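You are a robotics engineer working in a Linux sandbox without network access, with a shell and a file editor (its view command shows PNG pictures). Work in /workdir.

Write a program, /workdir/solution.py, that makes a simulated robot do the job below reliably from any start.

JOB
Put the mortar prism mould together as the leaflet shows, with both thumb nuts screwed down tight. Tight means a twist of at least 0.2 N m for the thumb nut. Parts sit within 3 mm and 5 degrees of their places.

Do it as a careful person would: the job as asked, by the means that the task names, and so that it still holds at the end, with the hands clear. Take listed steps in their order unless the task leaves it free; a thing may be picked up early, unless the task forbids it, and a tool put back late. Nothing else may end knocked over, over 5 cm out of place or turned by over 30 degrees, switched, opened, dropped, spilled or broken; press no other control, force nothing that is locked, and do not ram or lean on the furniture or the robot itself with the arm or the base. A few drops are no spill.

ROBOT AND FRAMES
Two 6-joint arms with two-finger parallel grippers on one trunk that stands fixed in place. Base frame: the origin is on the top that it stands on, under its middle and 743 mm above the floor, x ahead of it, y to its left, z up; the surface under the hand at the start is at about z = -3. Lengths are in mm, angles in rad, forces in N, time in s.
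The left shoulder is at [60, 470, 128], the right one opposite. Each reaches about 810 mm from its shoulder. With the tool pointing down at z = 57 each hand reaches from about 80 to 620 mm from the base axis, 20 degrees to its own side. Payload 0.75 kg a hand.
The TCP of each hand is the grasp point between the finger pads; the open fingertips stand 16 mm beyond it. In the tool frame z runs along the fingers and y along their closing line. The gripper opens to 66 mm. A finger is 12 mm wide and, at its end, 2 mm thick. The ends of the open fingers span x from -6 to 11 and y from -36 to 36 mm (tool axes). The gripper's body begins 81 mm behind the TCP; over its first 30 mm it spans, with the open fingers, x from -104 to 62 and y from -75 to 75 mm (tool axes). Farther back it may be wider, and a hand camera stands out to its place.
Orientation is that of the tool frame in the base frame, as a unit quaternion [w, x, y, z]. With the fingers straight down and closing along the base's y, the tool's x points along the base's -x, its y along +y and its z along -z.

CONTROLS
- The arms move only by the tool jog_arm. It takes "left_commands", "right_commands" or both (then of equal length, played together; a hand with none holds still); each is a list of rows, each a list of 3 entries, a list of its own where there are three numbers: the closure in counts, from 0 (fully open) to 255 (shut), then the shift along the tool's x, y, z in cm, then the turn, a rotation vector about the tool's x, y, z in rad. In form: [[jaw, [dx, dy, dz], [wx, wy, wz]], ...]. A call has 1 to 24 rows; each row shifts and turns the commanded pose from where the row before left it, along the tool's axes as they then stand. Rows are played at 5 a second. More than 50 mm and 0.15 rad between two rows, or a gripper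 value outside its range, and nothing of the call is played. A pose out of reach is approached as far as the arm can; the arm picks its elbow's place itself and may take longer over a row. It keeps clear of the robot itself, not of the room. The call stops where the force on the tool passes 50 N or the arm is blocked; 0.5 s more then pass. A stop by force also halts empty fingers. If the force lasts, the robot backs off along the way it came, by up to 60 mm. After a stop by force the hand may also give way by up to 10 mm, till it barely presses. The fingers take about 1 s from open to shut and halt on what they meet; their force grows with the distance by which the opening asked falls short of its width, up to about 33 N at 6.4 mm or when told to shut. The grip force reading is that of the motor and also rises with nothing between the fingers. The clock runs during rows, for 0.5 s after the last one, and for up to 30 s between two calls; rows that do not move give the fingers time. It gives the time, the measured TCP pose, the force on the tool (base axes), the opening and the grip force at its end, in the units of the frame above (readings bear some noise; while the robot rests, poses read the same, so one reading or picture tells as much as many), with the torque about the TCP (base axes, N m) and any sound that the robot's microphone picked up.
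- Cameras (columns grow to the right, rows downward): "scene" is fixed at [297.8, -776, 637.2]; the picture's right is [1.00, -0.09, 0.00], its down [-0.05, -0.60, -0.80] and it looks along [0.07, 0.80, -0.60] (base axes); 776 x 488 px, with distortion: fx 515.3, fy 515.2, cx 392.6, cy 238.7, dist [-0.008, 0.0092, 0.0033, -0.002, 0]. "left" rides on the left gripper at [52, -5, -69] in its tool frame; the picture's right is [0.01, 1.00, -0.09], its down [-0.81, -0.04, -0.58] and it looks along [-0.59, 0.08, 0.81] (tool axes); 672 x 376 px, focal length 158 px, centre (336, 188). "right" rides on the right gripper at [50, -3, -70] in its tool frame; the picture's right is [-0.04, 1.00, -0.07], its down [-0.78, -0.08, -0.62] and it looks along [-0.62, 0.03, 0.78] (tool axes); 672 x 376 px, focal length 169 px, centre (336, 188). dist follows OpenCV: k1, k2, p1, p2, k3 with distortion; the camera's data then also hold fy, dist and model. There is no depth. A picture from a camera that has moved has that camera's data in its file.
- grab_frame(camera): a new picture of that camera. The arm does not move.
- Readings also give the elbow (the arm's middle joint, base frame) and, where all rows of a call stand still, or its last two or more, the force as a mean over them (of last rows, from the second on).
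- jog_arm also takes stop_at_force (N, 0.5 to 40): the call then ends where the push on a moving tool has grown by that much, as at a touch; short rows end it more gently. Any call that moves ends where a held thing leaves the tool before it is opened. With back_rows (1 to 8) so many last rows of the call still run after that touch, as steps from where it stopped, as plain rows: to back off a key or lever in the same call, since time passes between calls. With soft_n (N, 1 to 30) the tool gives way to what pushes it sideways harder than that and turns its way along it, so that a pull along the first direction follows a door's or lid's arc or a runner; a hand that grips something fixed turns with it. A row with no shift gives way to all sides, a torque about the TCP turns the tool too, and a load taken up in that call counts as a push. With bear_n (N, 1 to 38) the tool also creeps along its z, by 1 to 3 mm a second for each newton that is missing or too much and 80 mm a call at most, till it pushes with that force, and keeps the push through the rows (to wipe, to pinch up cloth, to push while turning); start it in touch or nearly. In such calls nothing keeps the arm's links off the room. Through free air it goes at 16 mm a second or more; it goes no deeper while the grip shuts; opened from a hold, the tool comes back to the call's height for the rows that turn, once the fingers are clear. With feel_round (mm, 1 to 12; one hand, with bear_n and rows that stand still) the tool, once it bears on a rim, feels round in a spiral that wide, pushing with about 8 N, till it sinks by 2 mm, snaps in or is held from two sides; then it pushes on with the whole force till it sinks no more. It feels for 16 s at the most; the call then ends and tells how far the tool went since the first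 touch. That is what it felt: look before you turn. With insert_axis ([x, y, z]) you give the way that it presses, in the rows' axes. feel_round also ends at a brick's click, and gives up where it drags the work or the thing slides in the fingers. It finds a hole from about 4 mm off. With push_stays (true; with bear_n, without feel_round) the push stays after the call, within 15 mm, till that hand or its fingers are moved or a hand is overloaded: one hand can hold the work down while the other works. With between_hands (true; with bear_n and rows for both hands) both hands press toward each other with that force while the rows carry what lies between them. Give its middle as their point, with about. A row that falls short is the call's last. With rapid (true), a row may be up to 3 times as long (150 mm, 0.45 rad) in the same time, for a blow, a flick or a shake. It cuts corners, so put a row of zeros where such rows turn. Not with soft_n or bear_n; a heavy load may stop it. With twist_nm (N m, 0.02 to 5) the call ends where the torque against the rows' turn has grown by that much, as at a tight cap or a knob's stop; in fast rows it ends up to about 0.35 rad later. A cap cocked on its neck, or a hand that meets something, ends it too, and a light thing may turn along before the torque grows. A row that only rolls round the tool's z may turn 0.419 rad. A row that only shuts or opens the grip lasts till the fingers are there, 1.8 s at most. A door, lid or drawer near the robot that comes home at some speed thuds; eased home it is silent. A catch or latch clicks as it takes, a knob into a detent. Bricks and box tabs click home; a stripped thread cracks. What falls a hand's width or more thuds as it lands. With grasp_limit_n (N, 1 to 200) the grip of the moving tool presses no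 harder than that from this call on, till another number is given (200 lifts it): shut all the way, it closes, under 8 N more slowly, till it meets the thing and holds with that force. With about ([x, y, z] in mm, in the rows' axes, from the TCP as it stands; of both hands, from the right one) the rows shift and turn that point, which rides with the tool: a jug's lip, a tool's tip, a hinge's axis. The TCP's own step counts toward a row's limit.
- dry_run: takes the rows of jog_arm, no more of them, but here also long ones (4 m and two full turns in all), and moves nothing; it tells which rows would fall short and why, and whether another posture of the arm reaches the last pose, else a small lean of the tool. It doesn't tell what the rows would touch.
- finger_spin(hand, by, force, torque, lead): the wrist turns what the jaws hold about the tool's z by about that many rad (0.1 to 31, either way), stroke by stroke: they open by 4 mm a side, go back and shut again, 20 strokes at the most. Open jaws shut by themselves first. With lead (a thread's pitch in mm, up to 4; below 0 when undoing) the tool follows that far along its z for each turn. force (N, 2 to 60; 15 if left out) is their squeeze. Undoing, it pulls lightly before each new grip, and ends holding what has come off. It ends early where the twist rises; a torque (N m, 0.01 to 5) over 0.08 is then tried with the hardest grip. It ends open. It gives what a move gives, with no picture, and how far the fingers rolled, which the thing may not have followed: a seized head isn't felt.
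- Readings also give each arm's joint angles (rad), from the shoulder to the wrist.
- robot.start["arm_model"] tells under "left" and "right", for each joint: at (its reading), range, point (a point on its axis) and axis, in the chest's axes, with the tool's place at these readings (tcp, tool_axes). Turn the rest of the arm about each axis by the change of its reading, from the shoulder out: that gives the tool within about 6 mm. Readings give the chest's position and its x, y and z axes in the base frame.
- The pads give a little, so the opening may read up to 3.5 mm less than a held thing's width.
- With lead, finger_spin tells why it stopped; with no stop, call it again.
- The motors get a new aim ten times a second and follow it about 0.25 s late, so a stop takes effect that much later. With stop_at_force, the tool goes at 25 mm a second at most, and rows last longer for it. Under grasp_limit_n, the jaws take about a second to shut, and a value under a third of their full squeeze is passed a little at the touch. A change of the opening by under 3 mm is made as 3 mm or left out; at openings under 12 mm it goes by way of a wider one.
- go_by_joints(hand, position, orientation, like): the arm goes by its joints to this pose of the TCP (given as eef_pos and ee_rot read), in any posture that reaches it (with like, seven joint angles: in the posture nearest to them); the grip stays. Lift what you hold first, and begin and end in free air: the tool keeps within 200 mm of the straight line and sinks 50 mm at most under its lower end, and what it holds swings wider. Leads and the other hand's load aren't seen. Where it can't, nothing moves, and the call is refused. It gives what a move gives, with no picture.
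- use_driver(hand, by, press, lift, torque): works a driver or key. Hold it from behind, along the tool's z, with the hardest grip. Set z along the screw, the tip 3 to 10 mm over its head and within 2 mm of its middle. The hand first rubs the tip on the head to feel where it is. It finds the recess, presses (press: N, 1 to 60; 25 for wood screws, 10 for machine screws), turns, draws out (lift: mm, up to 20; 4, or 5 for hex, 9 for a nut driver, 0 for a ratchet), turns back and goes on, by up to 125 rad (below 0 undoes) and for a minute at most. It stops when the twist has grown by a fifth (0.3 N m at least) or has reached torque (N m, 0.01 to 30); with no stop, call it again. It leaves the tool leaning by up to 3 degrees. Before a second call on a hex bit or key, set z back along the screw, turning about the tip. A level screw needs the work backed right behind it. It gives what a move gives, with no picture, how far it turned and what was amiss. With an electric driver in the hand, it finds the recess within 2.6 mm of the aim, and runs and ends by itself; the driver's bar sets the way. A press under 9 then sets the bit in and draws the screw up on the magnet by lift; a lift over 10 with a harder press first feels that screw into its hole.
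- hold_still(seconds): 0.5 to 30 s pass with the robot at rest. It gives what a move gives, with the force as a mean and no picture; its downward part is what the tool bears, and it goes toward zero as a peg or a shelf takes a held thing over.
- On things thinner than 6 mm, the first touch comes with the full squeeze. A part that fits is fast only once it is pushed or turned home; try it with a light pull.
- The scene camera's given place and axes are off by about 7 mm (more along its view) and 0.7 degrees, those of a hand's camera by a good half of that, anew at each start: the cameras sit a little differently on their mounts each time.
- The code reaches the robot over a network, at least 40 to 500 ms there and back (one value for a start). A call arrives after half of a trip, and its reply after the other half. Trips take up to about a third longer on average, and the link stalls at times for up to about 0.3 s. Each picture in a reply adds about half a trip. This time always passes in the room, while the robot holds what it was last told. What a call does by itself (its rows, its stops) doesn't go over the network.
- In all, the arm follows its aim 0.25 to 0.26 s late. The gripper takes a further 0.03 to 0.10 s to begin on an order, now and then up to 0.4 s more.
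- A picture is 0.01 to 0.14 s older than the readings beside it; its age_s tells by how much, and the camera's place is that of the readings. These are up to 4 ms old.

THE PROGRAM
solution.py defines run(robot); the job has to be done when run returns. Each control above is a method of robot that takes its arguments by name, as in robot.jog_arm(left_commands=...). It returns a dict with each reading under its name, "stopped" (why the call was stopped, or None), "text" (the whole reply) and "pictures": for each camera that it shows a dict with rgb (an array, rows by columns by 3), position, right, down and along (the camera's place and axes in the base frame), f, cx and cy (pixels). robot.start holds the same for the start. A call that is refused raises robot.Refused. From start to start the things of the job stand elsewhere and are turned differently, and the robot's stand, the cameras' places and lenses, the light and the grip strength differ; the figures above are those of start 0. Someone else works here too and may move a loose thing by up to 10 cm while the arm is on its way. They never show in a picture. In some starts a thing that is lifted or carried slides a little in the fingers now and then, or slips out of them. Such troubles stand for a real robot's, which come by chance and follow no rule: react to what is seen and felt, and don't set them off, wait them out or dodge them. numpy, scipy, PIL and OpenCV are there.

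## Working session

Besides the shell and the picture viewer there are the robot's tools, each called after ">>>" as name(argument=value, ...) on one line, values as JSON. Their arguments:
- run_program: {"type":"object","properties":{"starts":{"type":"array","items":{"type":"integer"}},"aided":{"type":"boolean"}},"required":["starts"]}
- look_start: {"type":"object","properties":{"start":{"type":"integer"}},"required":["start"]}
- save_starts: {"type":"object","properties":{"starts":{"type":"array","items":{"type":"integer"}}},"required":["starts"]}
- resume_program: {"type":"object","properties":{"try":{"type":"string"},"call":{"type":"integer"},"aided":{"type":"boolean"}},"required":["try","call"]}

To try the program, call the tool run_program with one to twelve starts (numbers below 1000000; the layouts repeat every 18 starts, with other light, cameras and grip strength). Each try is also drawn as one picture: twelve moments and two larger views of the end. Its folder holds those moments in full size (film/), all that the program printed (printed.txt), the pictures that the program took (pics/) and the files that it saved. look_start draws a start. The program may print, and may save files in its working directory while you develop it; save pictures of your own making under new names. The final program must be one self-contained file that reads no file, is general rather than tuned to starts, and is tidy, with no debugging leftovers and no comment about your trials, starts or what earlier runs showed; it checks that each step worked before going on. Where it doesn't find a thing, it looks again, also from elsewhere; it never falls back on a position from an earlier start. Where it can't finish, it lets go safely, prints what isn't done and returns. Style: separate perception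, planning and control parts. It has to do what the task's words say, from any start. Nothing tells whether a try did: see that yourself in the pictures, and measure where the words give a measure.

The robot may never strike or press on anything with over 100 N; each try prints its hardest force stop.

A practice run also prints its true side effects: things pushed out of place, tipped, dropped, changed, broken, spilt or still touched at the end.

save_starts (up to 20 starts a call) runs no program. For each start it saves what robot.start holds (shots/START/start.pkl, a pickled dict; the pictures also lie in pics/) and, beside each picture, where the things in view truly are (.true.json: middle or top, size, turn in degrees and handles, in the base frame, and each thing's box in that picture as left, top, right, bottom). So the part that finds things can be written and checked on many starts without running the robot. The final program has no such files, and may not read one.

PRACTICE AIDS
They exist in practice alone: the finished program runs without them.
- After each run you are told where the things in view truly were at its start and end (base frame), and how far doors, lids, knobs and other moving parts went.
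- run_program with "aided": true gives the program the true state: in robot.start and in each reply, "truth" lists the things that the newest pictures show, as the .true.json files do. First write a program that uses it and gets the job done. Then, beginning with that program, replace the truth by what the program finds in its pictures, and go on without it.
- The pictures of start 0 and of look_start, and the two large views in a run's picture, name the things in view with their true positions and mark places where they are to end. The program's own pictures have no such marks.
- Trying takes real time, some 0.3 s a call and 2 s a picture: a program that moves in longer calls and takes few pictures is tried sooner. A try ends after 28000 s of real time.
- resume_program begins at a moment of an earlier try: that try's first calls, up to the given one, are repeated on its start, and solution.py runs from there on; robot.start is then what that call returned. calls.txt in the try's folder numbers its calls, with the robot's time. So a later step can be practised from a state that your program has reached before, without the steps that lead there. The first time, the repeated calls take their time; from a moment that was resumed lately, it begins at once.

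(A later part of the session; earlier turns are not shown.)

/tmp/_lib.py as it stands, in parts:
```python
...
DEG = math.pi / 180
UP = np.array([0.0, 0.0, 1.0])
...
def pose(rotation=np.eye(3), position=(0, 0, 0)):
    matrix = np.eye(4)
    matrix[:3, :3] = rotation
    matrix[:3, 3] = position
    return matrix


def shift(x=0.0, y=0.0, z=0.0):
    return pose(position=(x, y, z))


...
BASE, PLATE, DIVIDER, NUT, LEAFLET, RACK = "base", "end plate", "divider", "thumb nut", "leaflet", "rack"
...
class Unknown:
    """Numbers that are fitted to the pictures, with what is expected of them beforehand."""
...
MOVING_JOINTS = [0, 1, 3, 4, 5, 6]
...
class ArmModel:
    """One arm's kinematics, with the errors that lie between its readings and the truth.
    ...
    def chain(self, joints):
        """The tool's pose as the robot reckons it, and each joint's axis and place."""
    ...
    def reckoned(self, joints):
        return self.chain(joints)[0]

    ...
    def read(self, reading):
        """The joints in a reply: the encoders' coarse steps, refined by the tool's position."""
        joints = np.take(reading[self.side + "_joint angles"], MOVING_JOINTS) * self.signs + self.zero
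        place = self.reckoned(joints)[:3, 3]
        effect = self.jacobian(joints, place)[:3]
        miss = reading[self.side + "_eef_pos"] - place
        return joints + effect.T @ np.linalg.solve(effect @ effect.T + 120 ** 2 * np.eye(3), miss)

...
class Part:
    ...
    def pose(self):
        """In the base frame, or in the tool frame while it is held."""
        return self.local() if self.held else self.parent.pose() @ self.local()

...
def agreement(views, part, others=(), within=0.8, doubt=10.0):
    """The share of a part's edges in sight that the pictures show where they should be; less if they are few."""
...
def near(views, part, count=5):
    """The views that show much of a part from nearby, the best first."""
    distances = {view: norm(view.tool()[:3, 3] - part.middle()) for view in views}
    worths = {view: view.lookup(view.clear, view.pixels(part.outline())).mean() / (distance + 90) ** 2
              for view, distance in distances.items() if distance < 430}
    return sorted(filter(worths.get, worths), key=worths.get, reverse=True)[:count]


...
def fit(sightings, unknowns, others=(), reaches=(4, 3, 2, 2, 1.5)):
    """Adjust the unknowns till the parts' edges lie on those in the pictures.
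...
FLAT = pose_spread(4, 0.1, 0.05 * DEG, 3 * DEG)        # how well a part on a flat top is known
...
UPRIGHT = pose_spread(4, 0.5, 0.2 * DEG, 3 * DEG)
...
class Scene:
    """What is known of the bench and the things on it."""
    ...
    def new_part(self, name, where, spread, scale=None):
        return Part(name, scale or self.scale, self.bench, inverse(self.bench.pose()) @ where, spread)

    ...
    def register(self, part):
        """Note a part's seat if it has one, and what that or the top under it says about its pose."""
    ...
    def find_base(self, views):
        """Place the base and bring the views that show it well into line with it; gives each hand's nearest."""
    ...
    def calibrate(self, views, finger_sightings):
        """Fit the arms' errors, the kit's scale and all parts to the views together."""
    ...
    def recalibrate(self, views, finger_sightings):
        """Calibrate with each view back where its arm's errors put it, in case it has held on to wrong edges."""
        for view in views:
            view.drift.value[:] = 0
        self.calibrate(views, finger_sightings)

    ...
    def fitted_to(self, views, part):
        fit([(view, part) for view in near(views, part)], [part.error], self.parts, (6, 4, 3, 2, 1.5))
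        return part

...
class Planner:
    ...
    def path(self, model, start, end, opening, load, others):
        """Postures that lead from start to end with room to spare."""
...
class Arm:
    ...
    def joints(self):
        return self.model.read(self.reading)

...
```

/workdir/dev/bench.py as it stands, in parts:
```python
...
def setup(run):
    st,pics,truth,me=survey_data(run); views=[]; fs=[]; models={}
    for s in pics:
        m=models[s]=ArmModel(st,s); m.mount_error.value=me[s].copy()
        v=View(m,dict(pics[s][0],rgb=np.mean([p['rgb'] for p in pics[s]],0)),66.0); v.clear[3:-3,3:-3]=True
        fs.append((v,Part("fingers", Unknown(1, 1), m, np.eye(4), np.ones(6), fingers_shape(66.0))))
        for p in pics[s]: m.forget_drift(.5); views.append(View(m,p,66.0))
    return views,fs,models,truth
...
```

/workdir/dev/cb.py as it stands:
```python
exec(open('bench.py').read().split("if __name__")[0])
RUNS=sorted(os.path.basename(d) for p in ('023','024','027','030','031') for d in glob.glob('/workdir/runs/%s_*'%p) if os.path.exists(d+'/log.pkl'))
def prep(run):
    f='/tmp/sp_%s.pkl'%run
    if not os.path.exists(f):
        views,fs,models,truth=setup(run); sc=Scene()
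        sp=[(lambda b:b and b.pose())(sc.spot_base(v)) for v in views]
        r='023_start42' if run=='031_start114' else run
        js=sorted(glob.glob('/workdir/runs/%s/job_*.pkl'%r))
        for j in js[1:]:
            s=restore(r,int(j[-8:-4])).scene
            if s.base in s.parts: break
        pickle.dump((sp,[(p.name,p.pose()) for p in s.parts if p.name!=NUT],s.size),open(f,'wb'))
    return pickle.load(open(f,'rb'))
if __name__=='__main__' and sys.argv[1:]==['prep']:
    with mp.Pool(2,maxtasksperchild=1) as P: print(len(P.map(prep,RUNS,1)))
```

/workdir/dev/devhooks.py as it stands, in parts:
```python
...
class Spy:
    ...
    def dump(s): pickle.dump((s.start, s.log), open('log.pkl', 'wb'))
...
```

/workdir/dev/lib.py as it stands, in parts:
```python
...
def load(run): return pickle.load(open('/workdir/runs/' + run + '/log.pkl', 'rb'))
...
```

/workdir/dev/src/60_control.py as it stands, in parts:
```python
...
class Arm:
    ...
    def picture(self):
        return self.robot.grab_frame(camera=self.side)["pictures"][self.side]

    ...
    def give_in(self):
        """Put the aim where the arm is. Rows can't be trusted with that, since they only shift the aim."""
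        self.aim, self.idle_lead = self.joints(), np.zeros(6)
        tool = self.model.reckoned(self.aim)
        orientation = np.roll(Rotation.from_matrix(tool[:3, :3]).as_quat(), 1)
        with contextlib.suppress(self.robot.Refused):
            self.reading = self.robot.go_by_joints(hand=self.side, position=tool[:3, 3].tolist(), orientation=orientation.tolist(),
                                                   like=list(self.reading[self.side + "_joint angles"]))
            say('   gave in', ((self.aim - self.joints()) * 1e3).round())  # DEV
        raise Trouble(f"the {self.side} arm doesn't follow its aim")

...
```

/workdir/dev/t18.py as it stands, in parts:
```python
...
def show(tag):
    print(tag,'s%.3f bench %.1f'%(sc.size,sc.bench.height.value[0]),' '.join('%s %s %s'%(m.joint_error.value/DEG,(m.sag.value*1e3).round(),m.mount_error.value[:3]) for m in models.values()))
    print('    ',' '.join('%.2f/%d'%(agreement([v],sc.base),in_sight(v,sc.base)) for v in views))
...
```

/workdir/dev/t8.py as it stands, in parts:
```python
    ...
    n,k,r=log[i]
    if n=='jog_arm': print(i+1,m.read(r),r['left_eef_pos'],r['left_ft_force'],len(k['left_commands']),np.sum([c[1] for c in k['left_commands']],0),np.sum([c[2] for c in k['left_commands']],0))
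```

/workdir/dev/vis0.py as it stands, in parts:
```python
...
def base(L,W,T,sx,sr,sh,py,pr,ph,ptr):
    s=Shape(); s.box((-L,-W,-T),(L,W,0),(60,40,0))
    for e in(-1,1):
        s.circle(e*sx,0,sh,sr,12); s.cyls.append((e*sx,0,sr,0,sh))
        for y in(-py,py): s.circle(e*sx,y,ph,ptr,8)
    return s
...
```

```bash
cd /workdir/dev; cat >> cb.py <<'E'
def cal(sc,views,fs,reaches=(3,4,3,2,2,1.5),share=1.0):
    models = dict.fromkeys(view.model for view in views); parts=sc.parts
    for v in views: v.drift.spread=v.drift.spread*share
    unknowns = ([sc.scale, sc.bench.height] + [part.error for part in parts] + [view.drift for view in views] + [u for model in models for u in model.unknowns()])
    fit(fs + [(view, part) for part in parts for view in near(views, part, 20)], unknowns, sc.parts, reaches)
    for v in views: v.drift.spread=v.drift.spread/share
def zero(views):
    for v in views: v.drift.value[:]=0
def A(sc,views,fs): sc.calibrate(sc.find_base(views),fs); sc.recalibrate(views,fs)
def B(sc,views,fs): cal(sc,sc.find_base(views),fs,share=3); zero(views); cal(sc,views,fs,share=1)
def C(sc,views,fs): cal(sc,sc.find_base(views),fs,share=3); zero(views); cal(sc,views,fs,(8,6,4,3,2,1.5),share=2)
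def D(sc,views,fs): cal(sc,sc.find_base(views),fs,share=3); zero(views); cal(sc,views,fs,(8,6,4,3,2,1.5),share=1)
def E(sc,views,fs): cal(sc,sc.find_base(views),fs,share=2); zero(views); cal(sc,views,fs,(6,4,3,2,2,1.5),share=2)
def F(sc,views,fs): cal(sc,sc.find_base(views),fs,share=1); zero(views); cal(sc,views,fs,(8,6,4,3,2,1.5),share=1)
def score(run):
    sp,ref,size=prep(run); out=[]
    for name in sys.argv[1]:
        views,fs,models,truth=setup(run); sc=Scene()
        sc.spot_base=lambda v: None if sp[views.index(v)] is None else sc.new_part(BASE,sp[views.index(v)],FLAT)
        globals()[name](sc,views,fs)
        off=sc.base.pose()[:3,3]-ref[0][1][:3,3]
        parts=[sc.new_part(n,shift(*off)@p,UPRIGHT) for n,p in ref[1:]]
        a=[agreement(near(views,sc.fitted_to(views,p)),p,sc.parts,1.1,25) for p in parts]
        out.append((min(a),np.mean(a)))
    return out
if __name__=='__main__' and sys.argv[1]!='prep':
    with mp.Pool(2,maxtasksperchild=1) as P: R=np.array(P.map(score,RUNS,1))
    np.set_printoptions(precision=2)
    for r,x in zip(RUNS,R):
        if x[:,0].min()<0.62: print(r,x[:,0],x[:,1])
    np.set_printoptions(precision=3); print(R.mean(0).T)
E
time python3 cb.py ABCDEF
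```

```text
023_start30 [0.47 0.53 0.55 0.52 0.55 0.49] [0.63 0.66 0.63 0.62 0.63 0.65]
023_start31 [0.4  0.52 0.64 0.76 0.64 0.76] [0.63 0.68 0.75 0.82 0.75 0.82]
023_start42 [0.5  0.4  0.4  0.42 0.36 0.54] [0.61 0.57 0.58 0.56 0.44 0.62]
024_start36 [0.76 0.64 0.54 0.62 0.53 0.81] [0.85 0.81 0.79 0.81 0.79 0.87]
024_start40 [0.63 0.45 0.38 0.66 0.45 0.64] [0.75 0.7  0.58 0.78 0.51 0.78]
024_start57 [0.38 0.29 0.37 0.36 0.37 0.36] [0.47 0.43 0.47 0.5  0.44 0.5 ]
027_start33 [0.7  0.73 0.46 0.73 0.45 0.73] [0.77 0.79 0.58 0.79 0.63 0.8 ]
027_start62 [0.7  0.6  0.46 0.53 0.51 0.74] [0.8  0.69 0.61 0.68 0.63 0.81]
027_start63 [0.59 0.55 0.61 0.6  0.58 0.55] [0.75 0.74 0.72 0.78 0.72 0.76]
030_start102 [0.68 0.59 0.52 0.58 0.63 0.63] [0.74 0.69 0.65 0.68 0.67 0.7 ]
030_start107 [0.64 0.59 0.68 0.7  0.68 0.71] [0.74 0.71 0.78 0.8  0.78 0.8 ]
030_start108 [0.71 0.75 0.53 0.61 0.67 0.74] [0.86 0.85 0.79 0.81 0.83 0.85]
031_start109 [0.66 0.5  0.54 0.57 0.54 0.57] [0.79 0.76 0.75 0.8  0.75 0.8 ]
031_start111 [0.38 0.51 0.44 0.55 0.44 0.55] [0.55 0.66 0.57 0.68 0.58 0.68]
031_start114 [0.32 0.43 0.39 0.41 0.29 0.38] [0.59 0.6  0.59 0.63 0.47 0.57]
031_start115 [0.52 0.59 0.56 0.73 0.47 0.85] [0.67 0.71 0.7  0.78 0.64 0.9 ]
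031_start117 [0.57 0.66 0.67 0.66 0.7  0.65] [0.72 0.76 0.76 0.8  0.76 0.76]
031_start120 [0.55 0.57 0.43 0.43 0.42 0.43] [0.72 0.73 0.68 0.71 0.67 0.71]
[[0.647 0.641 0.619 0.67  0.622 0.691]
 [0.757 0.757 0.74  0.782 0.731 0.793]]
real	2m39.149s
user	5m3.706s
sys	0m4.475s
```

```bash
cd /workdir/dev; cat > cm.py <<'E'
exec(open('cb.py').read().replace("__name__=='__main__'","False"))
def leads(run):
    f='/tmp/ld_%s.pkl'%run
    if not os.path.exists(f):
        st,log=load(run); out=[]; last={s:[np.array(st[s+'_joint angles'])] for s in ('left','right')}; ms={s:ArmModel(st,s) for s in last}
        for n,k,r in log[:45]:
            if n=='jog_arm':
                s='left' if 'left_commands' in k else 'right'; last[s].append(np.array(r[s+'_joint angles']))
            elif n=='grab_frame' and k['camera']!='scene':
                s=k['camera']; out.append(np.tanh((last[s][-1]-last[s][-2])[MOVING_JOINTS]*ms[s].signs/0.02))
        pickle.dump(out,open(f,'wb'))
    return pickle.load(open(f,'rb'))
_bend=ArmModel.bend; DIR={}
def bend(self,j):
    b=_bend(self,j)
    if not hasattr(self,'X'): return b
    X=self.X; _,axes,places=self.chain(j); T=self.reckoned(j)
    g=(np.cross(places[5]-places,-UP)/self.lengths[0]*axes).sum(1); g[5]=np.cross(T[:3,0],-UP)@axes[5]
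    return b+X['play'].value*DIR[j.tobytes()]+X['gain'].value*(j-(0,.5,1.3,0,1.3,0))+X['grav'].value*g+X['gsign'].value*np.tanh(g/0.02)+X['sin'].value*np.sin(j)+X['cos'].value*np.cos(j)
ArmModel.bend=bend
def test(run):
    sp,ref,size=prep(run); out=[]
    views,fs,models,truth=setup(run); sc=Scene()
    for v,d in zip(views,leads(run)): DIR[v.joints.tobytes()]=d
    sc.spot_base=lambda v: None if sp[views.index(v)] is None else sc.new_part(BASE,sp[views.index(v)],FLAT)
    F(sc,views,fs); off=sc.base.pose()[:3,3]-ref[0][1][:3,3]
    for n,p in ref[1:]: q=sc.fitted_to(views,sc.new_part(n,shift(*off)@p,UPRIGHT)); sc.parts.append(q); sc.register(q)
    for _ in range(2): zero(views); cal(sc,views,fs,(8,6,4,3,2,1.5))
    U=[sc.scale,sc.bench.height]+[p.error for p in sc.parts]+[v.drift for v in views]+[u for m in models.values() for u in m.unknowns()]
    keep=[u.value.copy() for u in U]
    for key in ('none','play','gain','grav','gsign','sin'):
        for u,k in zip(U,keep): u.value=k.copy()
        for m in models.values():
            m.X={k:Unknown([0.01]*6) for k in ('none','play','gain','grav','gsign','sin','cos')}
            m.unknowns=(lambda m=m:ArmModel.unknowns(m)+[m.X[key]]+[m.X['cos']]*(key=='sin'))
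        cal(sc,views,fs,(3,2,1.5))
        out.append('%-6s chi %4.0f | '%(key,sum((((u.value-u.expected)/u.spread)**2).sum() for u in U))+' '.join('%s je %s'%((m.X[key].value*1e3).round(),(m.joint_error.value/DEG).round(1)) for m in models.values())+' bench %.1f'%sc.bench.height.value[0])
    return run+'\n'+'\n'.join(out)
if __name__=='__main__':
    with mp.Pool(2,maxtasksperchild=1) as P:
        for l in P.imap(test,sys.argv[1:]): print(l)
E
time python3 cm.py 031_start114 031_start111 031_start120 030_start100
```

```text
031_start114
none   chi  245 | [0. 0. 0. 0. 0. 0.] je [-0.6  0.7  0.3  0.3 -1.3  1.9] [0. 0. 0. 0. 0. 0.] je [-1.1 -0.5  0.3  3.   0.3  1.2] bench -11.0
play   chi  223 | [-3.  1. -1. -3. -1.  1.] je [-0.7  0.6  0.2  0.3 -1.2  1.8] [-3.  0.  1. -6.  0. -2.] je [-1.  -0.6  0.4  3.1  0.3  1.1] bench -10.2
gain   chi  228 | [ 8.  7.  7. -0. -2.  0.] je [-0.2  0.5 -0.   0.3 -0.7  1.9] [ 2.  6.  6. -1.  3. -1.] je [-1.1 -0.5  0.1  3.   0.5  1.3] bench -9.9
grav   chi  244 | [ 0. -1.  3.  1. -2.  1.] je [-0.6  0.7  0.1  0.3 -1.3  1.9] [ 0. -1.  0.  0. -4. -0.] je [-1.1 -0.4  0.3  3.   0.3  1.2] bench -11.0
gsign  chi  243 | [ 0.  4.  2.  4. -1.  0.] je [-0.6  0.5  0.2  0.3 -1.2  1.8] [ 0. -3.  2.  2. -1. -0.] je [-1.1 -0.4  0.2  3.   0.4  1.2] bench -10.8
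sin    chi  207 | [ 2.  4. -1.  0. -2. -0.] je [-0.8  0.5  0.2  0.3 -0.7  1.9] [-16.   0.  -2.  -0.   0.  -1.] je [ 0.2 -0.2  0.3  2.9  0.3  1.1] bench -10.4
031_start111
none   chi  146 | [0. 0. 0. 0. 0. 0.] je [ 0.3  0.2  0.9  0.5 -0.4 -1.1] [0. 0. 0. 0. 0. 0.] je [ 0.4  0.1  0.3 -0.1 -2.   0.4] bench -3.4
play   chi  138 | [-1. -0. -1. -4. -1. -0.] je [ 0.2  0.1  0.8  0.5 -0.3 -1.1] [-1.  1.  1. -4.  0. -1.] je [ 0.5  0.   0.4 -0.  -2.   0.3] bench -2.8
gain   chi  140 | [ 3.  1.  3. -1. -3. -0.] je [ 0.5  0.   0.7  0.5 -0.1 -1.1] [ 3.  0.  2. -2. -0. -1.] je [ 0.2 -0.1  0.2 -0.  -1.8  0.4] bench -3.0
grav   chi  143 | [ 0. -3.  4.  1. -0. -0.] je [ 0.3  0.3  0.7  0.5 -0.5 -1.1] [ 0. -3.  2.  2. -1.  1.] je [ 0.4  0.2  0.2 -0.  -2.   0.4] bench -3.7
gsign  chi  139 | [ 0.  0.  6.  5. -0. -0.] je [ 0.2  0.   0.7  0.5 -0.4 -1.1] [ 0. -0.  2.  9. -2.  0.] je [ 0.4 -0.   0.2  0.1 -1.8  0.4] bench -3.3
sin    chi  138 | [ 1.  2.  3. -1. -1. -0.] je [ 0.2 -0.1  0.6  0.5 -0.1 -1.1] [ 1. -2.  1. -2. -2. -1.] je [ 0.5  0.   0.2 -0.  -1.7  0.4] bench -3.1
031_start120
none   chi   87 | [0. 0. 0. 0. 0. 0.] je [-2.2  0.9 -0.   5.1 -3.5 -2.2] [0. 0. 0. 0. 0. 0.] je [-0.7 -0.1  0.4  0.8 -0.8 -3.2] bench -3.9
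play   chi   82 | [-1.  0.  0. -2.  0.  0.] je [-2.3  0.9  0.1  5.1 -3.6 -2.2] [-1.  1.  1. -3.  1. -0.] je [-0.6 -0.1  0.4  0.8 -0.9 -3.2] bench -4.2
gain   chi   78 | [ 4. -4. -1. -1.  2. -1.] je [-1.9  0.7  0.2  5.1 -3.8 -2.2] [ 2.  1.  6. -2. 10. -0.] je [-0.8 -0.2  0.3  0.8 -1.  -3.2] bench -5.0
grav   chi   85 | [ 0. -2. -1.  1.  1.  2.] je [-2.2  1.  -0.   5.1 -3.6 -2.2] [ 0. -3.  3.  2. -4. -1.] je [-0.7 -0.   0.2  0.8 -0.9 -3.2] bench -4.1
gsign  chi   74 | [ 0.  5. -0.  5. -1.  1.] je [-2.2  0.6 -0.   5.  -3.5 -2.2] [ 0. -2.  2. 12. -2.  1.] je [-0.7 -0.2  0.2  0.9 -0.7 -3.2] bench -3.7
sin    chi   76 | [ 6. -2.  2. -1. -5. -1.] je [-1.9  0.6  0.1  4.9 -3.5 -2.2] [ 1.  1.  5. -2. -1. -1.] je [-0.6 -0.2  0.1  0.8 -0.8 -3.2] bench -5.1
030_start100
none   chi   63 | [0. 0. 0. 0. 0. 0.] je [-1.2  0.7  0.6  4.4 -0.2 -0.6] [0. 0. 0. 0. 0. 0.] je [ 0.5 -0.1  0.8 -0.5 -0.8 -0.4] bench -7.4
play   chi   58 | [-1.  0.  0. -3. -1. -1.] je [-1.2  0.6  0.5  4.4 -0.1 -0.5] [-1.  0.  0. -4.  0. -0.] je [ 0.5 -0.2  0.8 -0.5 -0.8 -0.4] bench -7.1
gain   chi   56 | [ 5.  0.  2. -1.  1. -1.] je [-0.9  0.5  0.6  4.4 -0.1 -0.6] [ 4.  4.  6. -2.  6. -0.] je [ 0.2 -0.2  0.7 -0.5 -0.7 -0.4] bench -7.6
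grav   chi   61 | [ 0. -2.  4.  1.  3.  2.] je [-1.2  0.8  0.4  4.4 -0.2 -0.6] [ 0. -2.  4.  2. -2.  1.] je [ 0.4 -0.   0.6 -0.5 -0.9 -0.4] bench -7.8
gsign  chi   53 | [0. 4. 4. 7. 0. 1.] je [-1.3  0.4  0.5  4.4 -0.3 -0.6] [ 0. -2.  6.  9. -1.  1.] je [ 0.4 -0.2  0.6 -0.3 -0.8 -0.4] bench -7.9
sin    chi   55 | [ 3. -1.  1. -1. -1. -2.] je [-1.2  0.6  0.6  4.2 -0.1 -0.5] [ 1.  2.  3. -2. -1. -1.] je [ 0.5 -0.1  0.6 -0.5 -0.6 -0.4] bench -7.7
real	0m25.017s
user	0m48.119s
sys	0m0.703s
```

```bash
cd /workdir/dev; ls; wc -l src/*.py; cat src/40_scene.py
```

```text
aided.py
an2.py
an3.py
an4.py
an5.py
an6.py
bench.py
bm.py
brief.sh
build.sh
cache0.py
cb.py
cm.py
col0.py
data.py
devdrop.py
devhooks.py
devrun.py
dims.py
div0.py
dr.sh
e1.py
e2.py
e3.py
e4.py
e5.py
e6.py
e7.py
e8.py
edit.py
err.py
exp1.py
exp2.py
exp3.py
exp_div.py
explib.py
fing.py
fing2.py
fit0.py
fit_005_start18.pkl
fit_005_start7.pkl
fit_005_start9.pkl
gam.py
jl.py
jl2.py
keep
layouts.py
lead0.py
lead1.py
lib.py
mont2.py
montage.py
mv.py
nut0.py
nut1.py
nut2.py
nut3.py
off1.py
off2.py
plan0.py
plot.py
rect.py
sag.py
src
sum.sh
surv0.py
surv1.py
t1.py
t10.py
t11.py
t12.py
t13.py
t14.py
t15.py
t16.py
t17.py
t18.py
t19.py
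t2.py
t3.py
t4.py
t5.py
t6.py
t7.py
t8.py
t9.py
tj.py
top0.py
tq.py
tr.py
vis0.py
    99 src/00_head.py
   240 src/10_shapes.py
   235 src/20_model.py
   298 src/30_view.py
   117 src/35_search.py
   355 src/40_scene.py
   308 src/50_plan.py
   257 src/60_control.py
   465 src/70_job.py
  2374 total
FLAT = pose_spread(4, 0.1, 0.05 * DEG, 3 * DEG)        # how well a part on a flat top is known
LOOSE = pose_spread(4, 3, 6 * DEG, 6 * DEG)            # a part that may lean on something
PROPPED = pose_spread(4, 1, 1.5 * DEG, 3 * DEG)        # ... once it has been seen from several sides
UPRIGHT = pose_spread(4, 0.5, 0.2 * DEG, 3 * DEG)
PLAY = {PLATE: pose_spread(0.3, 0.1, 0.1 * DEG, 0.5 * DEG), NUT: pose_spread(0.3, 3, 1 * DEG, 1 * DEG),
        DIVIDER: np.array([1.5, 0.4, 0.1, 1 * DEG, 0.05 * DEG, 0.3 * DEG]), BASE: FLAT * (0.4, 0.4, 1, 1, 1, 0.3)}
IN_HAND = np.array([3, 0.4, 3, 1 * DEG, 5 * DEG, 1 * DEG])
SIDEWAYS = IN_HAND * (0.003, 1, 0.003, 0.2, 0.002, 1)  # all that the long edges of a held divider tell
SEEN = 0.45                                            # the agreement at which a part counts as seen
SURE = 0.55                                            # ... and as found


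def on_bench(points):
    return (60 < points[..., 0]) & (points[..., 0] < 700) & (np.abs(points[..., 1]) < 640)


def near_on_bench(about, radius, points):
    return on_bench(points) & (np.linalg.norm(points[..., :2] - about[:2], axis=-1) < radius)


def mid_bench(points):
    return on_bench(points) & (np.abs(points[..., 1]) < 360)


class Scene:
    """What is known of the bench and the things on it."""

    def __init__(self):
        self.bench, self.scale = Bench(), Unknown(0.06, 1.0)
        self.base, self.parts, self.grey = None, [], {}
        self.fixtures = [Part("robot", Unknown(1, 1), self.bench, local, FLAT, shape) for local, shape in ROBOT_BODIES]

    @property
    def size(self):
        return self.scale.value[0]

    def obstacles(self):
        return [part for part in self.parts if not part.held] + self.fixtures

    def named(self, name):
        return [part for part in self.parts if part.name == name]

    def loose(self, name):
        return [part for part in self.named(name) if not part.fitted]

    def missing(self):
        return [name for name, count in KIT.items() for _ in range(count - len(self.named(name)))]

    def lying(self, name):
        """A part on its side over the origin, with its top toward x."""
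        height, slope, spin = LYING[name]
        return shift(z=height * self.size) @ turn(y=slope * DEG) @ turn(z=spin * DEG) @ shift(*-self.size * SHAPES[name].middle)

    def ground(self, part):
        """What is under a part's middle: the base or the bench."""
        under = np.r_[part.middle()[:2], self.base.middle()[2] - 5]
        return self.base if self.base.distance(under[None])[0] < 0 else self.bench

    def laid_flat(self, part):
        """The pose on its ground in which a part would lie if nothing propped it up."""
        back = inverse(self.ground(part).pose())
        return shift(*carry(back, part.middle())[:2]) @ turn(z=heading((back @ part.pose())[:, 2])) @ self.lying(part.name)

    def new_part(self, name, where, spread, scale=None):
        return Part(name, scale or self.scale, self.bench, inverse(self.bench.pose()) @ where, spread)

    def hand(self, tool, opening):
        """A hand as a thing to keep clear of."""
        return Part("hand", Unknown(1, 1), self.bench, inverse(self.bench.pose()) @ tool, FLAT, hand_shape(opening))

    def free_seats(self, name):
        taken = [part.seat for part in self.named(name)]
        return [seat for index, seat in enumerate(seats(self.base, name)) if index not in taken]

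    def register(self, part):
        """Note a part's seat if it has one, and what that or the top under it says about its pose."""
        where, middle, places = part.pose(), shift(*part.size * part.shape.middle), seats(self.base, part.name)
        if part.name == DIVIDER and where[2, 2] < 0:
            where = where @ middle @ turn(x=math.pi) @ inverse(middle)
        part.seat = next((index for index, seat in enumerate(places) if is_in(part, seat)), None)
        parent = self.ground(part)
        local, spread = inverse(parent.pose()) @ where, UPRIGHT
        x, y, z = (local @ middle)[:3, 3]
        if part.fitted:
            local, spread = local if part.name == NUT else places[part.seat].local, PLAY[part.name]
        elif lean(local) < 9 * DEG:
            height = z - middle[2, 3]
            local = shift(x, y, z - height * (height < 4)) @ turn(z=heading(local[:, 0])) @ inverse(middle)
        elif part.name == NUT and abs(local[2, 2]) < 0.5 and self.stands_alone(part, parent):
            local = self.laid_flat(part)
        else:
            spread = PROPPED
        part.place(parent, local, spread)

    def stands_alone(self, part, parent):
        """Whether a part has nothing to lean on. The rack, whose extent isn't known well, lies round its dividers."""
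        return all(thing.distance(part.outline()).min() > (25 if thing.name == RACK else 6)
                   for thing in self.obstacles() if thing not in (part, parent))

    def is_plausible(self, views, shape, poses):
        """For many poses at once, whether the shape has room there, rests on something and has the right colour."""
        inner, outer = (self.size * (shape.skin[:, :3] - depth * shape.skin[:, 3:]) @ poses[:, :3, :3].transpose(0, 2, 1)
                        + poses[:, None, :3, 3] for depth in (3.0, 0.0))
        height = inner[..., 2].min(1) - self.bench.height.value[0]
        plausible = height > (-9 if shape.brass else -2)
        if not shape.brass:
            upward = poses[:, 2, :3] @ shape.skin[:, 3:].T > 0.65
            plausible &= sum((view.lookup(view.steel, view.pixels(outer)) * upward).sum(1) for view in views) > 0
        points = inner[plausible].reshape(-1, 3)
        gaps = ([part.distance(points) for part in self.parts if not part.held]
                + [fixture.distance(points).clip(0) for fixture in self.fixtures if fixture.name == RACK])
        gap = np.min(gaps, 0).reshape(-1, len(shape.skin)).min(1)
        plausible[plausible] = (gap > -1) & (np.minimum(height[plausible], gap - 12 * (not shape.brass)) < 16)
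        return plausible

    def spot_base(self, view):
        """The base as one picture shows it, before the arm's errors are known; or None."""
        shape, top = SHAPES[BASE], self.bench.height.value[0] + BASE_THICKNESS
        lines = [line for z in (-20, 0, 20) for line in straight_lines([view], [(top + z, top + z)], (90, 330), mid_bench)]
        poses = poses_on_lines(shape, self.size, lines, [0])
        face = np.array(list(itertools.product(range(-120, 121, 30), range(-75, 76, 30), [0], [1])))
        pixels = view.pixels((face @ poses.transpose(0, 2, 1))[..., :3])
        grey = view.warmth < np.percentile(view.warmth[view.clear], (5, 70)).mean()
        plain = view.lookup(view.clear & grey & (np.linalg.norm(view.edge_field, axis=2) < 0.2), pixels).mean(1)
        found = []
        for index in np.argsort(-plain * rough_marks([view], shape, self.size, poses))[:6]:
            base = self.new_part(BASE, poses[index], pose_spread(20, 20, 4 * DEG, 5 * DEG))
            fit([(view, base)], [base.error], (), (12, 9, 6, 4, 3, 2))
            if plain[index] > 0.5 and in_sight(view, base) > 130 and agreement([view], base) > 0.65:
                found.append(base)
        return max(found, key=lambda base: agreement([view], base) * in_sight(view, base), default=None)

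    def find_base(self, views):
        """Place the base and bring the views that show it well into line with it; gives each hand's nearest."""
        spotted = {view: base for view in views if (base := self.spot_base(view))}
        if len(spotted) < 2:
            raise Trouble("the base isn't to be seen")
        middle = np.median([base.middle() for base in spotted.values()], 0)
        yaw = heading(min(spotted.values(), key=lambda base: norm(base.middle() - middle)).pose()[:, 0])
        local = shift(*middle[:2], BASE_THICKNESS * self.size) @ turn(z=yaw)
        self.base = Part(BASE, self.scale, self.bench, local, FLAT * (10, 10, 1, 1, 1, 3))
        self.parts, aligned = [self.base] + [part for part in self.parts if part.held], []
        for (view, base), half in itertools.product(spotted.items(), (0, math.pi)):
            miss = self.base.pose() @ turn(z=half) @ inverse(base.pose())
            if norm(base.middle() - self.base.middle()) < 70 and norm(rotation_vector(miss)) < 14 * DEG:
                drift = twist(view.drift.value) @ inverse(view.tool()) @ miss @ view.tool()
                view.drift.value = np.r_[drift[:3, 3], rotation_vector(drift)]
                aligned.append(view)
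        aligned.sort(key=lambda view: norm(view.tool()[:3, 3] - middle))
        return [view for model in {view.model for view in aligned} for view in [v for v in aligned if v.model is model][:4]]

    def calibrate(self, views, finger_sightings):
        """Fit the arms' errors, the kit's scale and all parts to the views together."""
        models = dict.fromkeys(view.model for view in views)
        parts = [part for part in self.parts if not part.held]
        unknowns = ([self.scale, self.bench.height] + [part.error for part in parts] + [view.drift for view in views]
                    + [unknown for model in models for unknown in model.unknowns()])
        sightings = [(view, part) for part in parts for view in near(views, part, 12)]
        fit(finger_sightings + sightings, unknowns, self.parts, (3, 4, 3, 2, 2, 1.5))

    def recalibrate(self, views, finger_sightings):
        """Calibrate with each view back where its arm's errors put it, in case it has held on to wrong edges."""
        for view in views:
            view.drift.value[:] = 0
        self.calibrate(views, finger_sightings)

    def find_leaflet(self, views):
        """The leaflet stands in the hands' way."""
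        level, found = self.bench.height.value[0] + 7, []
        lines = straight_lines(views, [(level, level)], (100, 520), lambda points: on_bench(points) & (points[..., 0] > 380))
        for size in (0.92, 1.0, 1.08):
            poses = poses_on_lines(SHAPES[LEAFLET], size, lines[:40], [LEAFLET_SLOPE])
            for index in np.argsort(-rough_marks(views, SHAPES[LEAFLET], size, poses))[:3]:
                leaflet = self.new_part(LEAFLET, poses[index], pose_spread(20, 1, 0.05 * DEG, 3 * DEG), Unknown(0.06, size))
                fit([(view, leaflet) for view in views], [leaflet.error, leaflet.scale], (), (10, 7, 4, 3))
                found.append((agreement(views, leaflet, within=2.0), leaflet))
        mark, leaflet = max(found, key=lambda entry: entry[0], default=(0, None))
        say('   leaflet', np.array([m for m, _ in found]).round(2).tolist())  # DEV
        self.fixtures += [leaflet] * int(mark > SEEN)

    def add_rack(self):
        """The dividers stand on a low board that reaches out ahead of them."""
        dividers = [part for part in self.loose(DIVIDER) if part.parent is self.bench and part.local()[2, 3] > 4]
        if len(dividers) > 2 and all(fixture.name != RACK for fixture in self.fixtures):
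            x, y, _ = np.median([part.middle() for part in dividers], 0)
            yaw = np.median([math.atan(math.tan(heading(part.pose()[:, 0]))) for part in dividers])
            self.fixtures.append(Part(RACK, self.scale, self.bench, shift(x, y) @ turn(z=yaw), FLAT))

    def learn_colours(self, views):
        """Each camera has its own cast: find the warmth that parts steel from the bench."""
        grid = np.insert(np.mgrid[80:600:12, -500:500:12].reshape(2, -1).T, 2, 0, 1)
        on_base = self.base.distance(grid) < 0
        for model in {view.model for view in views}:
            warmth = np.array([view.lookup(np.where(view.clear, view.warmth, np.nan), view.pixels(grid))
                               for view in views if view.model is model])
            self.grey[model] = 0.3 * np.nanmedian(warmth[:, on_base]) + 0.7 * np.nanmedian(warmth[:, ~on_base])

    def sort_pixels(self, view):
        """Mark a view's pixels as steel (1) or not (-1) where they show the bench, and where an edge would be new."""
        height, width = view.clear.shape
        points = view.at_height(np.mgrid[2:width:4, 2:height:4].T, self.bench.height.value[0])
        free = on_bench(points) & view.shows(points, [fixture for fixture in self.fixtures if fixture.name != RACK])
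        free = cv2.resize(free.astype(np.int8), (width, height), interpolation=cv2.INTER_NEAREST)
        view.steel = np.where(view.warmth < self.grey[view.model], free, -free)
        view.strange = (free > 0) & ~view.explained(self.parts)

    def guesses(self, name, views, region, tumbled):
        """Poses in which the pictures may show a part, best first."""
        level, shape = self.bench.height.value[0], (FALLEN_SHAPES if tumbled else SHAPES)[name]
        if name == NUT:
            spots = [spot for z in (14, 26, 44, 58) for spot in brass_spots(views, level + z, region, 5)]
            poses = np.reshape([nuts_about(views, self.size, spot) for spot in spots], (-1, 4, 4))
            return ranked(poses[self.is_plausible(views, shape, poses)], partial(nut_marks, views, self.size), shape.middle)
        if tumbled:
            heights = list(itertools.product(level + np.arange(0, 101, 4), repeat=2))
            lines = straight_lines(views, heights, (55, 230), region)
            poses = poses_on_lines(shape, self.size, lines[:40], np.arange(0, 360, 15) * DEG)
        else:
            heights = [(level + (WALL_HEIGHT + z) * self.size,) * 2 for z in (0, RACK_TOP, BASE_THICKNESS)]
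            poses = poses_on_lines(shape, self.size, straight_lines(views, heights, (55, 200), region)[:250], [0])
            poses = poses[poses[:, 2, 3] < level + 20]
        marks_of = partial(rough_marks, views, shape, self.size)
        poses = ranked(poses[self.is_plausible(views, shape, poses)], marks_of, shape.middle)[:200]
        lengthwise = [shift(*step * unit(np.subtract(*shape.ridges[0]))) for step in range(-30, 31, 2)]
        return ranked(best_variants(poses, lengthwise, marks_of), marks_of, shape.middle)

    def fitted_to(self, views, part):
        fit([(view, part) for view in near(views, part)], [part.error], self.parts, (6, 4, 3, 2, 1.5))
        return part

    def candidates(self, name, views, region, tumbled):
        """Parts fitted to the pictures from the free seats and the best guesses that differ, a few at each place."""
        tried = []
        for seat in self.free_seats(name):
            yield self.fitted_to(views, Part(name, self.scale, seat.parent, seat.local, PLAY[name]))
        for where in self.guesses(name, views, region, tumbled):
            part = self.new_part(name, where, LOOSE if tumbled else UPRIGHT)
            gaps = [other.distance(carry(part.matrix(), part.shape.skin[:, :3])) for other in tried]
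            if sum(gap.min() < 8 for gap in gaps) < 4 + 6 * tumbled and all(gap.max() > 3 for gap in gaps):
                tried.append(self.new_part(name, where, LOOSE))
                yield self.fitted_to(views, part)
                if name != NUT and abs(part.pose()[2, 2]) < 0.5:
                    yield self.fitted_to(views, self.new_part(name, self.ground(part).pose() @ self.laid_flat(part), UPRIGHT))
            if len(tried) > (50 if name == NUT else 24) + 3 * len(self.missing()):
                return

    def evidence(self, views, part):
        """How much the pictures speak for a new part; it is there if that is above zero."""
        close = near(views, part)
        if not self.is_plausible(close, part.shape, part.pose()[None])[0]:
            return 0.0
        propped = part.name != NUT and part.error.spread[3] > 2 * DEG
        return (agreement(close, part, self.parts, 1.1, 25) - SURE - 0.07 * propped) * part.shape.samples[:, 6].sum()

    def search(self, views, names, tumbled, region=on_bench):
        """Look for missing parts of these names: standing upright, or however they may lie."""
        names = [name for name in names if name in self.missing()]
        for view in views * bool(names):
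            self.sort_pixels(view)
        found = [part for name in names for part in self.candidates(name, views, region, tumbled)]
        say('   search', tumbled, names, len(found), [(p.name[0], round(float(self.evidence(views, p) / p.shape.samples[:, 6].sum() + SURE), 2), p.middle().round().tolist()) for p in sorted(found, key=lambda p: -(self.evidence(views, p) or -999))[:3]]) if found else 0  # DEV
        for part in sorted(found, key=lambda part: (part.parent is self.bench, -self.evidence(views, part))):
            if part.name in self.missing() and self.evidence(views, part) > 0 and novelty(near(views, part), part, self.parts) > 0.55:
                say('     new', part.name, part.middle(), 'lean %.0f' % (lean(part.pose()) / DEG), 'novelty %.2f' % novelty(near(views, part), part, self.parts), '%.2f' % agreement(near(views, part), part, self.parts))  # DEV
                self.parts.append(part)
                self.register(part)

    def review(self, views):
        """Fit the parts in sight to these views, and forget those that aren't there."""
        shown = [part for part in self.parts if not part.held
                 and sum(in_sight(view, part, self.parts) for view in near(views, part)) > (70 if part.name == NUT else 130)]
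        if self.base in shown:
            self.base.place(self.bench, self.base.local(), FLAT)
            self.refit(near(views, self.base)[::-1], self.base)
        for part in shown:
            part.place(part.parent, part.local(), part.error.spread)
        fit([(view, part) for part in shown for view in near(views, part)],
            [view.drift for view in views] + [part.error for part in shown], self.parts, (5, 4, 3, 2, 2, 1.5))
        for part in shown:
            mark = agreement(near(views, part), part, self.parts, 1.1)
            say('     review', part.name, part.seat, part.middle(), '%.2f' % mark, fmt(part.error.value))  # DEV
            if mark < (SEEN if part.fitted or part is self.base else SURE):
                self.parts.remove(part)
            elif part is not self.base:
                self.register(part)

    def establish(self, views, finger_sightings):
        """Find the arms' errors and all things anew, from views of the whole bench."""
        self.calibrate(self.find_base(views), finger_sightings)
        self.recalibrate(views, finger_sightings)
        self.learn_colours(views)
        self.find_leaflet(views)
        for _ in range(2):
            self.search(views, (PLATE, DIVIDER), False)
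            self.recalibrate(views, finger_sightings)
        self.add_rack()
        self.search(views, (NUT,), True)
        self.review(views)

    def least_seen(self, views, about, tried):
        """The untried place that most needs a look: one that these views show badly, not far from a point."""
        grid = np.insert(np.mgrid[110:600:15.0, -540:541:15.0].reshape(2, -1).T, 2, self.bench.height.value[0] + 26, 1)
        things = self.obstacles()
        grid = grid[np.min([thing.distance(grid) for thing in things], 0) > 10.5]
        seen = sum(view.shows(grid, things) * (260 / (np.linalg.norm(grid - view.tool()[:3, 3], axis=1) + 90)) ** 3 for view in views)
        seen += sum(9 * (np.linalg.norm(grid - place, axis=1) < 70) for place in tried)
        return grid[np.argmin(seen + (np.linalg.norm(grid - about, axis=1) / 260) ** 2)]

    @staticmethod
    def follow_end(view, part, pushed):
        """A held divider shows only one end. That sinks as the divider slides, or tips where it has been pushed.

        Gives how far the end has sunk.
        """
        drops, pads = np.arange(26, -16, -0.25), shift(*PAD_MIDDLE)
        poses = np.array([pads @ turn(y=drop / (0.9 * DIVIDER_X * part.size)) @ inverse(pads) @ part.pose() if pushed
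                          else part.pose() @ shift(z=-drop) for drop in drops])
        likely = 0.4 * (np.abs(drops) < 1.3) + 0.05 * drops.clip(None, 0) - 9 * (drops > 18)
        drop = drops[np.argmax(end_marks(view, part.size, poses) + likely)]
        drop *= abs(drop) > 1.3
        part.place(part.parent, poses[drops == drop][0], SIDEWAYS)
        note('end', view, namedtuple('S', 'parts')([part]), drop) if pushed or drop else 0  # DEV
        return drop

    def follow_slide(self, view, part):
        """Fit a held part anew. If it doesn't show well where it was, it may have slid down in the fingers."""
        held, outcomes = part.pose(), []
        for slide in (0, 7, 14, 21):
            if not outcomes or outcomes[0][0] < 0.62:
                part.place(part.parent, shift(*-slide * view.tool()[2, :3]) @ held, IN_HAND)
                outcomes.append((self.refit([view], part) - 0.08 * bool(slide), part.pose()))
        part.place(part.parent, max(outcomes, key=lambda outcome: outcome[0])[1], IN_HAND)
        say('     slide', [round(o[0], 2) for o in outcomes], fmt(difference(part.pose(), held))) if len(outcomes) > 1 else 0  # DEV

    def refit(self, views, part):
        """Fit a part anew, which may lie some way off in the last view; the base with all that is fitted on it.

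        Gives the agreement.
        """
        view, group = views[-1], [part] + [other for other in self.parts if other.fitted and other.parent is part]
        unknowns = [member.error for member in group] + ([] if part.held else [view.drift] + [v.wobble for v in views])
        frame = view.frames()[int(part.held)]
        to_parent = inverse(frame if part.held else frame @ part.parent.pose())[:3, :3]
        depth = carry(frame, part.middle() if part.held else np.r_[view.tool()[:2, 3], part.middle()[2]])[2]
        step = to_parent @ np.r_[best_shift(view, group, self.parts, 16), 0] * depth / view.focal
        guesses = [part.error.value.copy(), part.error.value + np.r_[step * (part.error.spread[:3] > 1), 0, 0, 0]]

        def judge():
            weights = np.array([in_sight(view, member, self.parts) for member in group]) + 1e-9
            return np.average([agreement([view], member, self.parts) for member in group], weights=weights)

        return best_of(unknowns, guesses, partial(fit, list(itertools.product(views, group)), unknowns, self.parts,
                                                  (7, 5, 4, 3, 2, 1.5)), judge)
```

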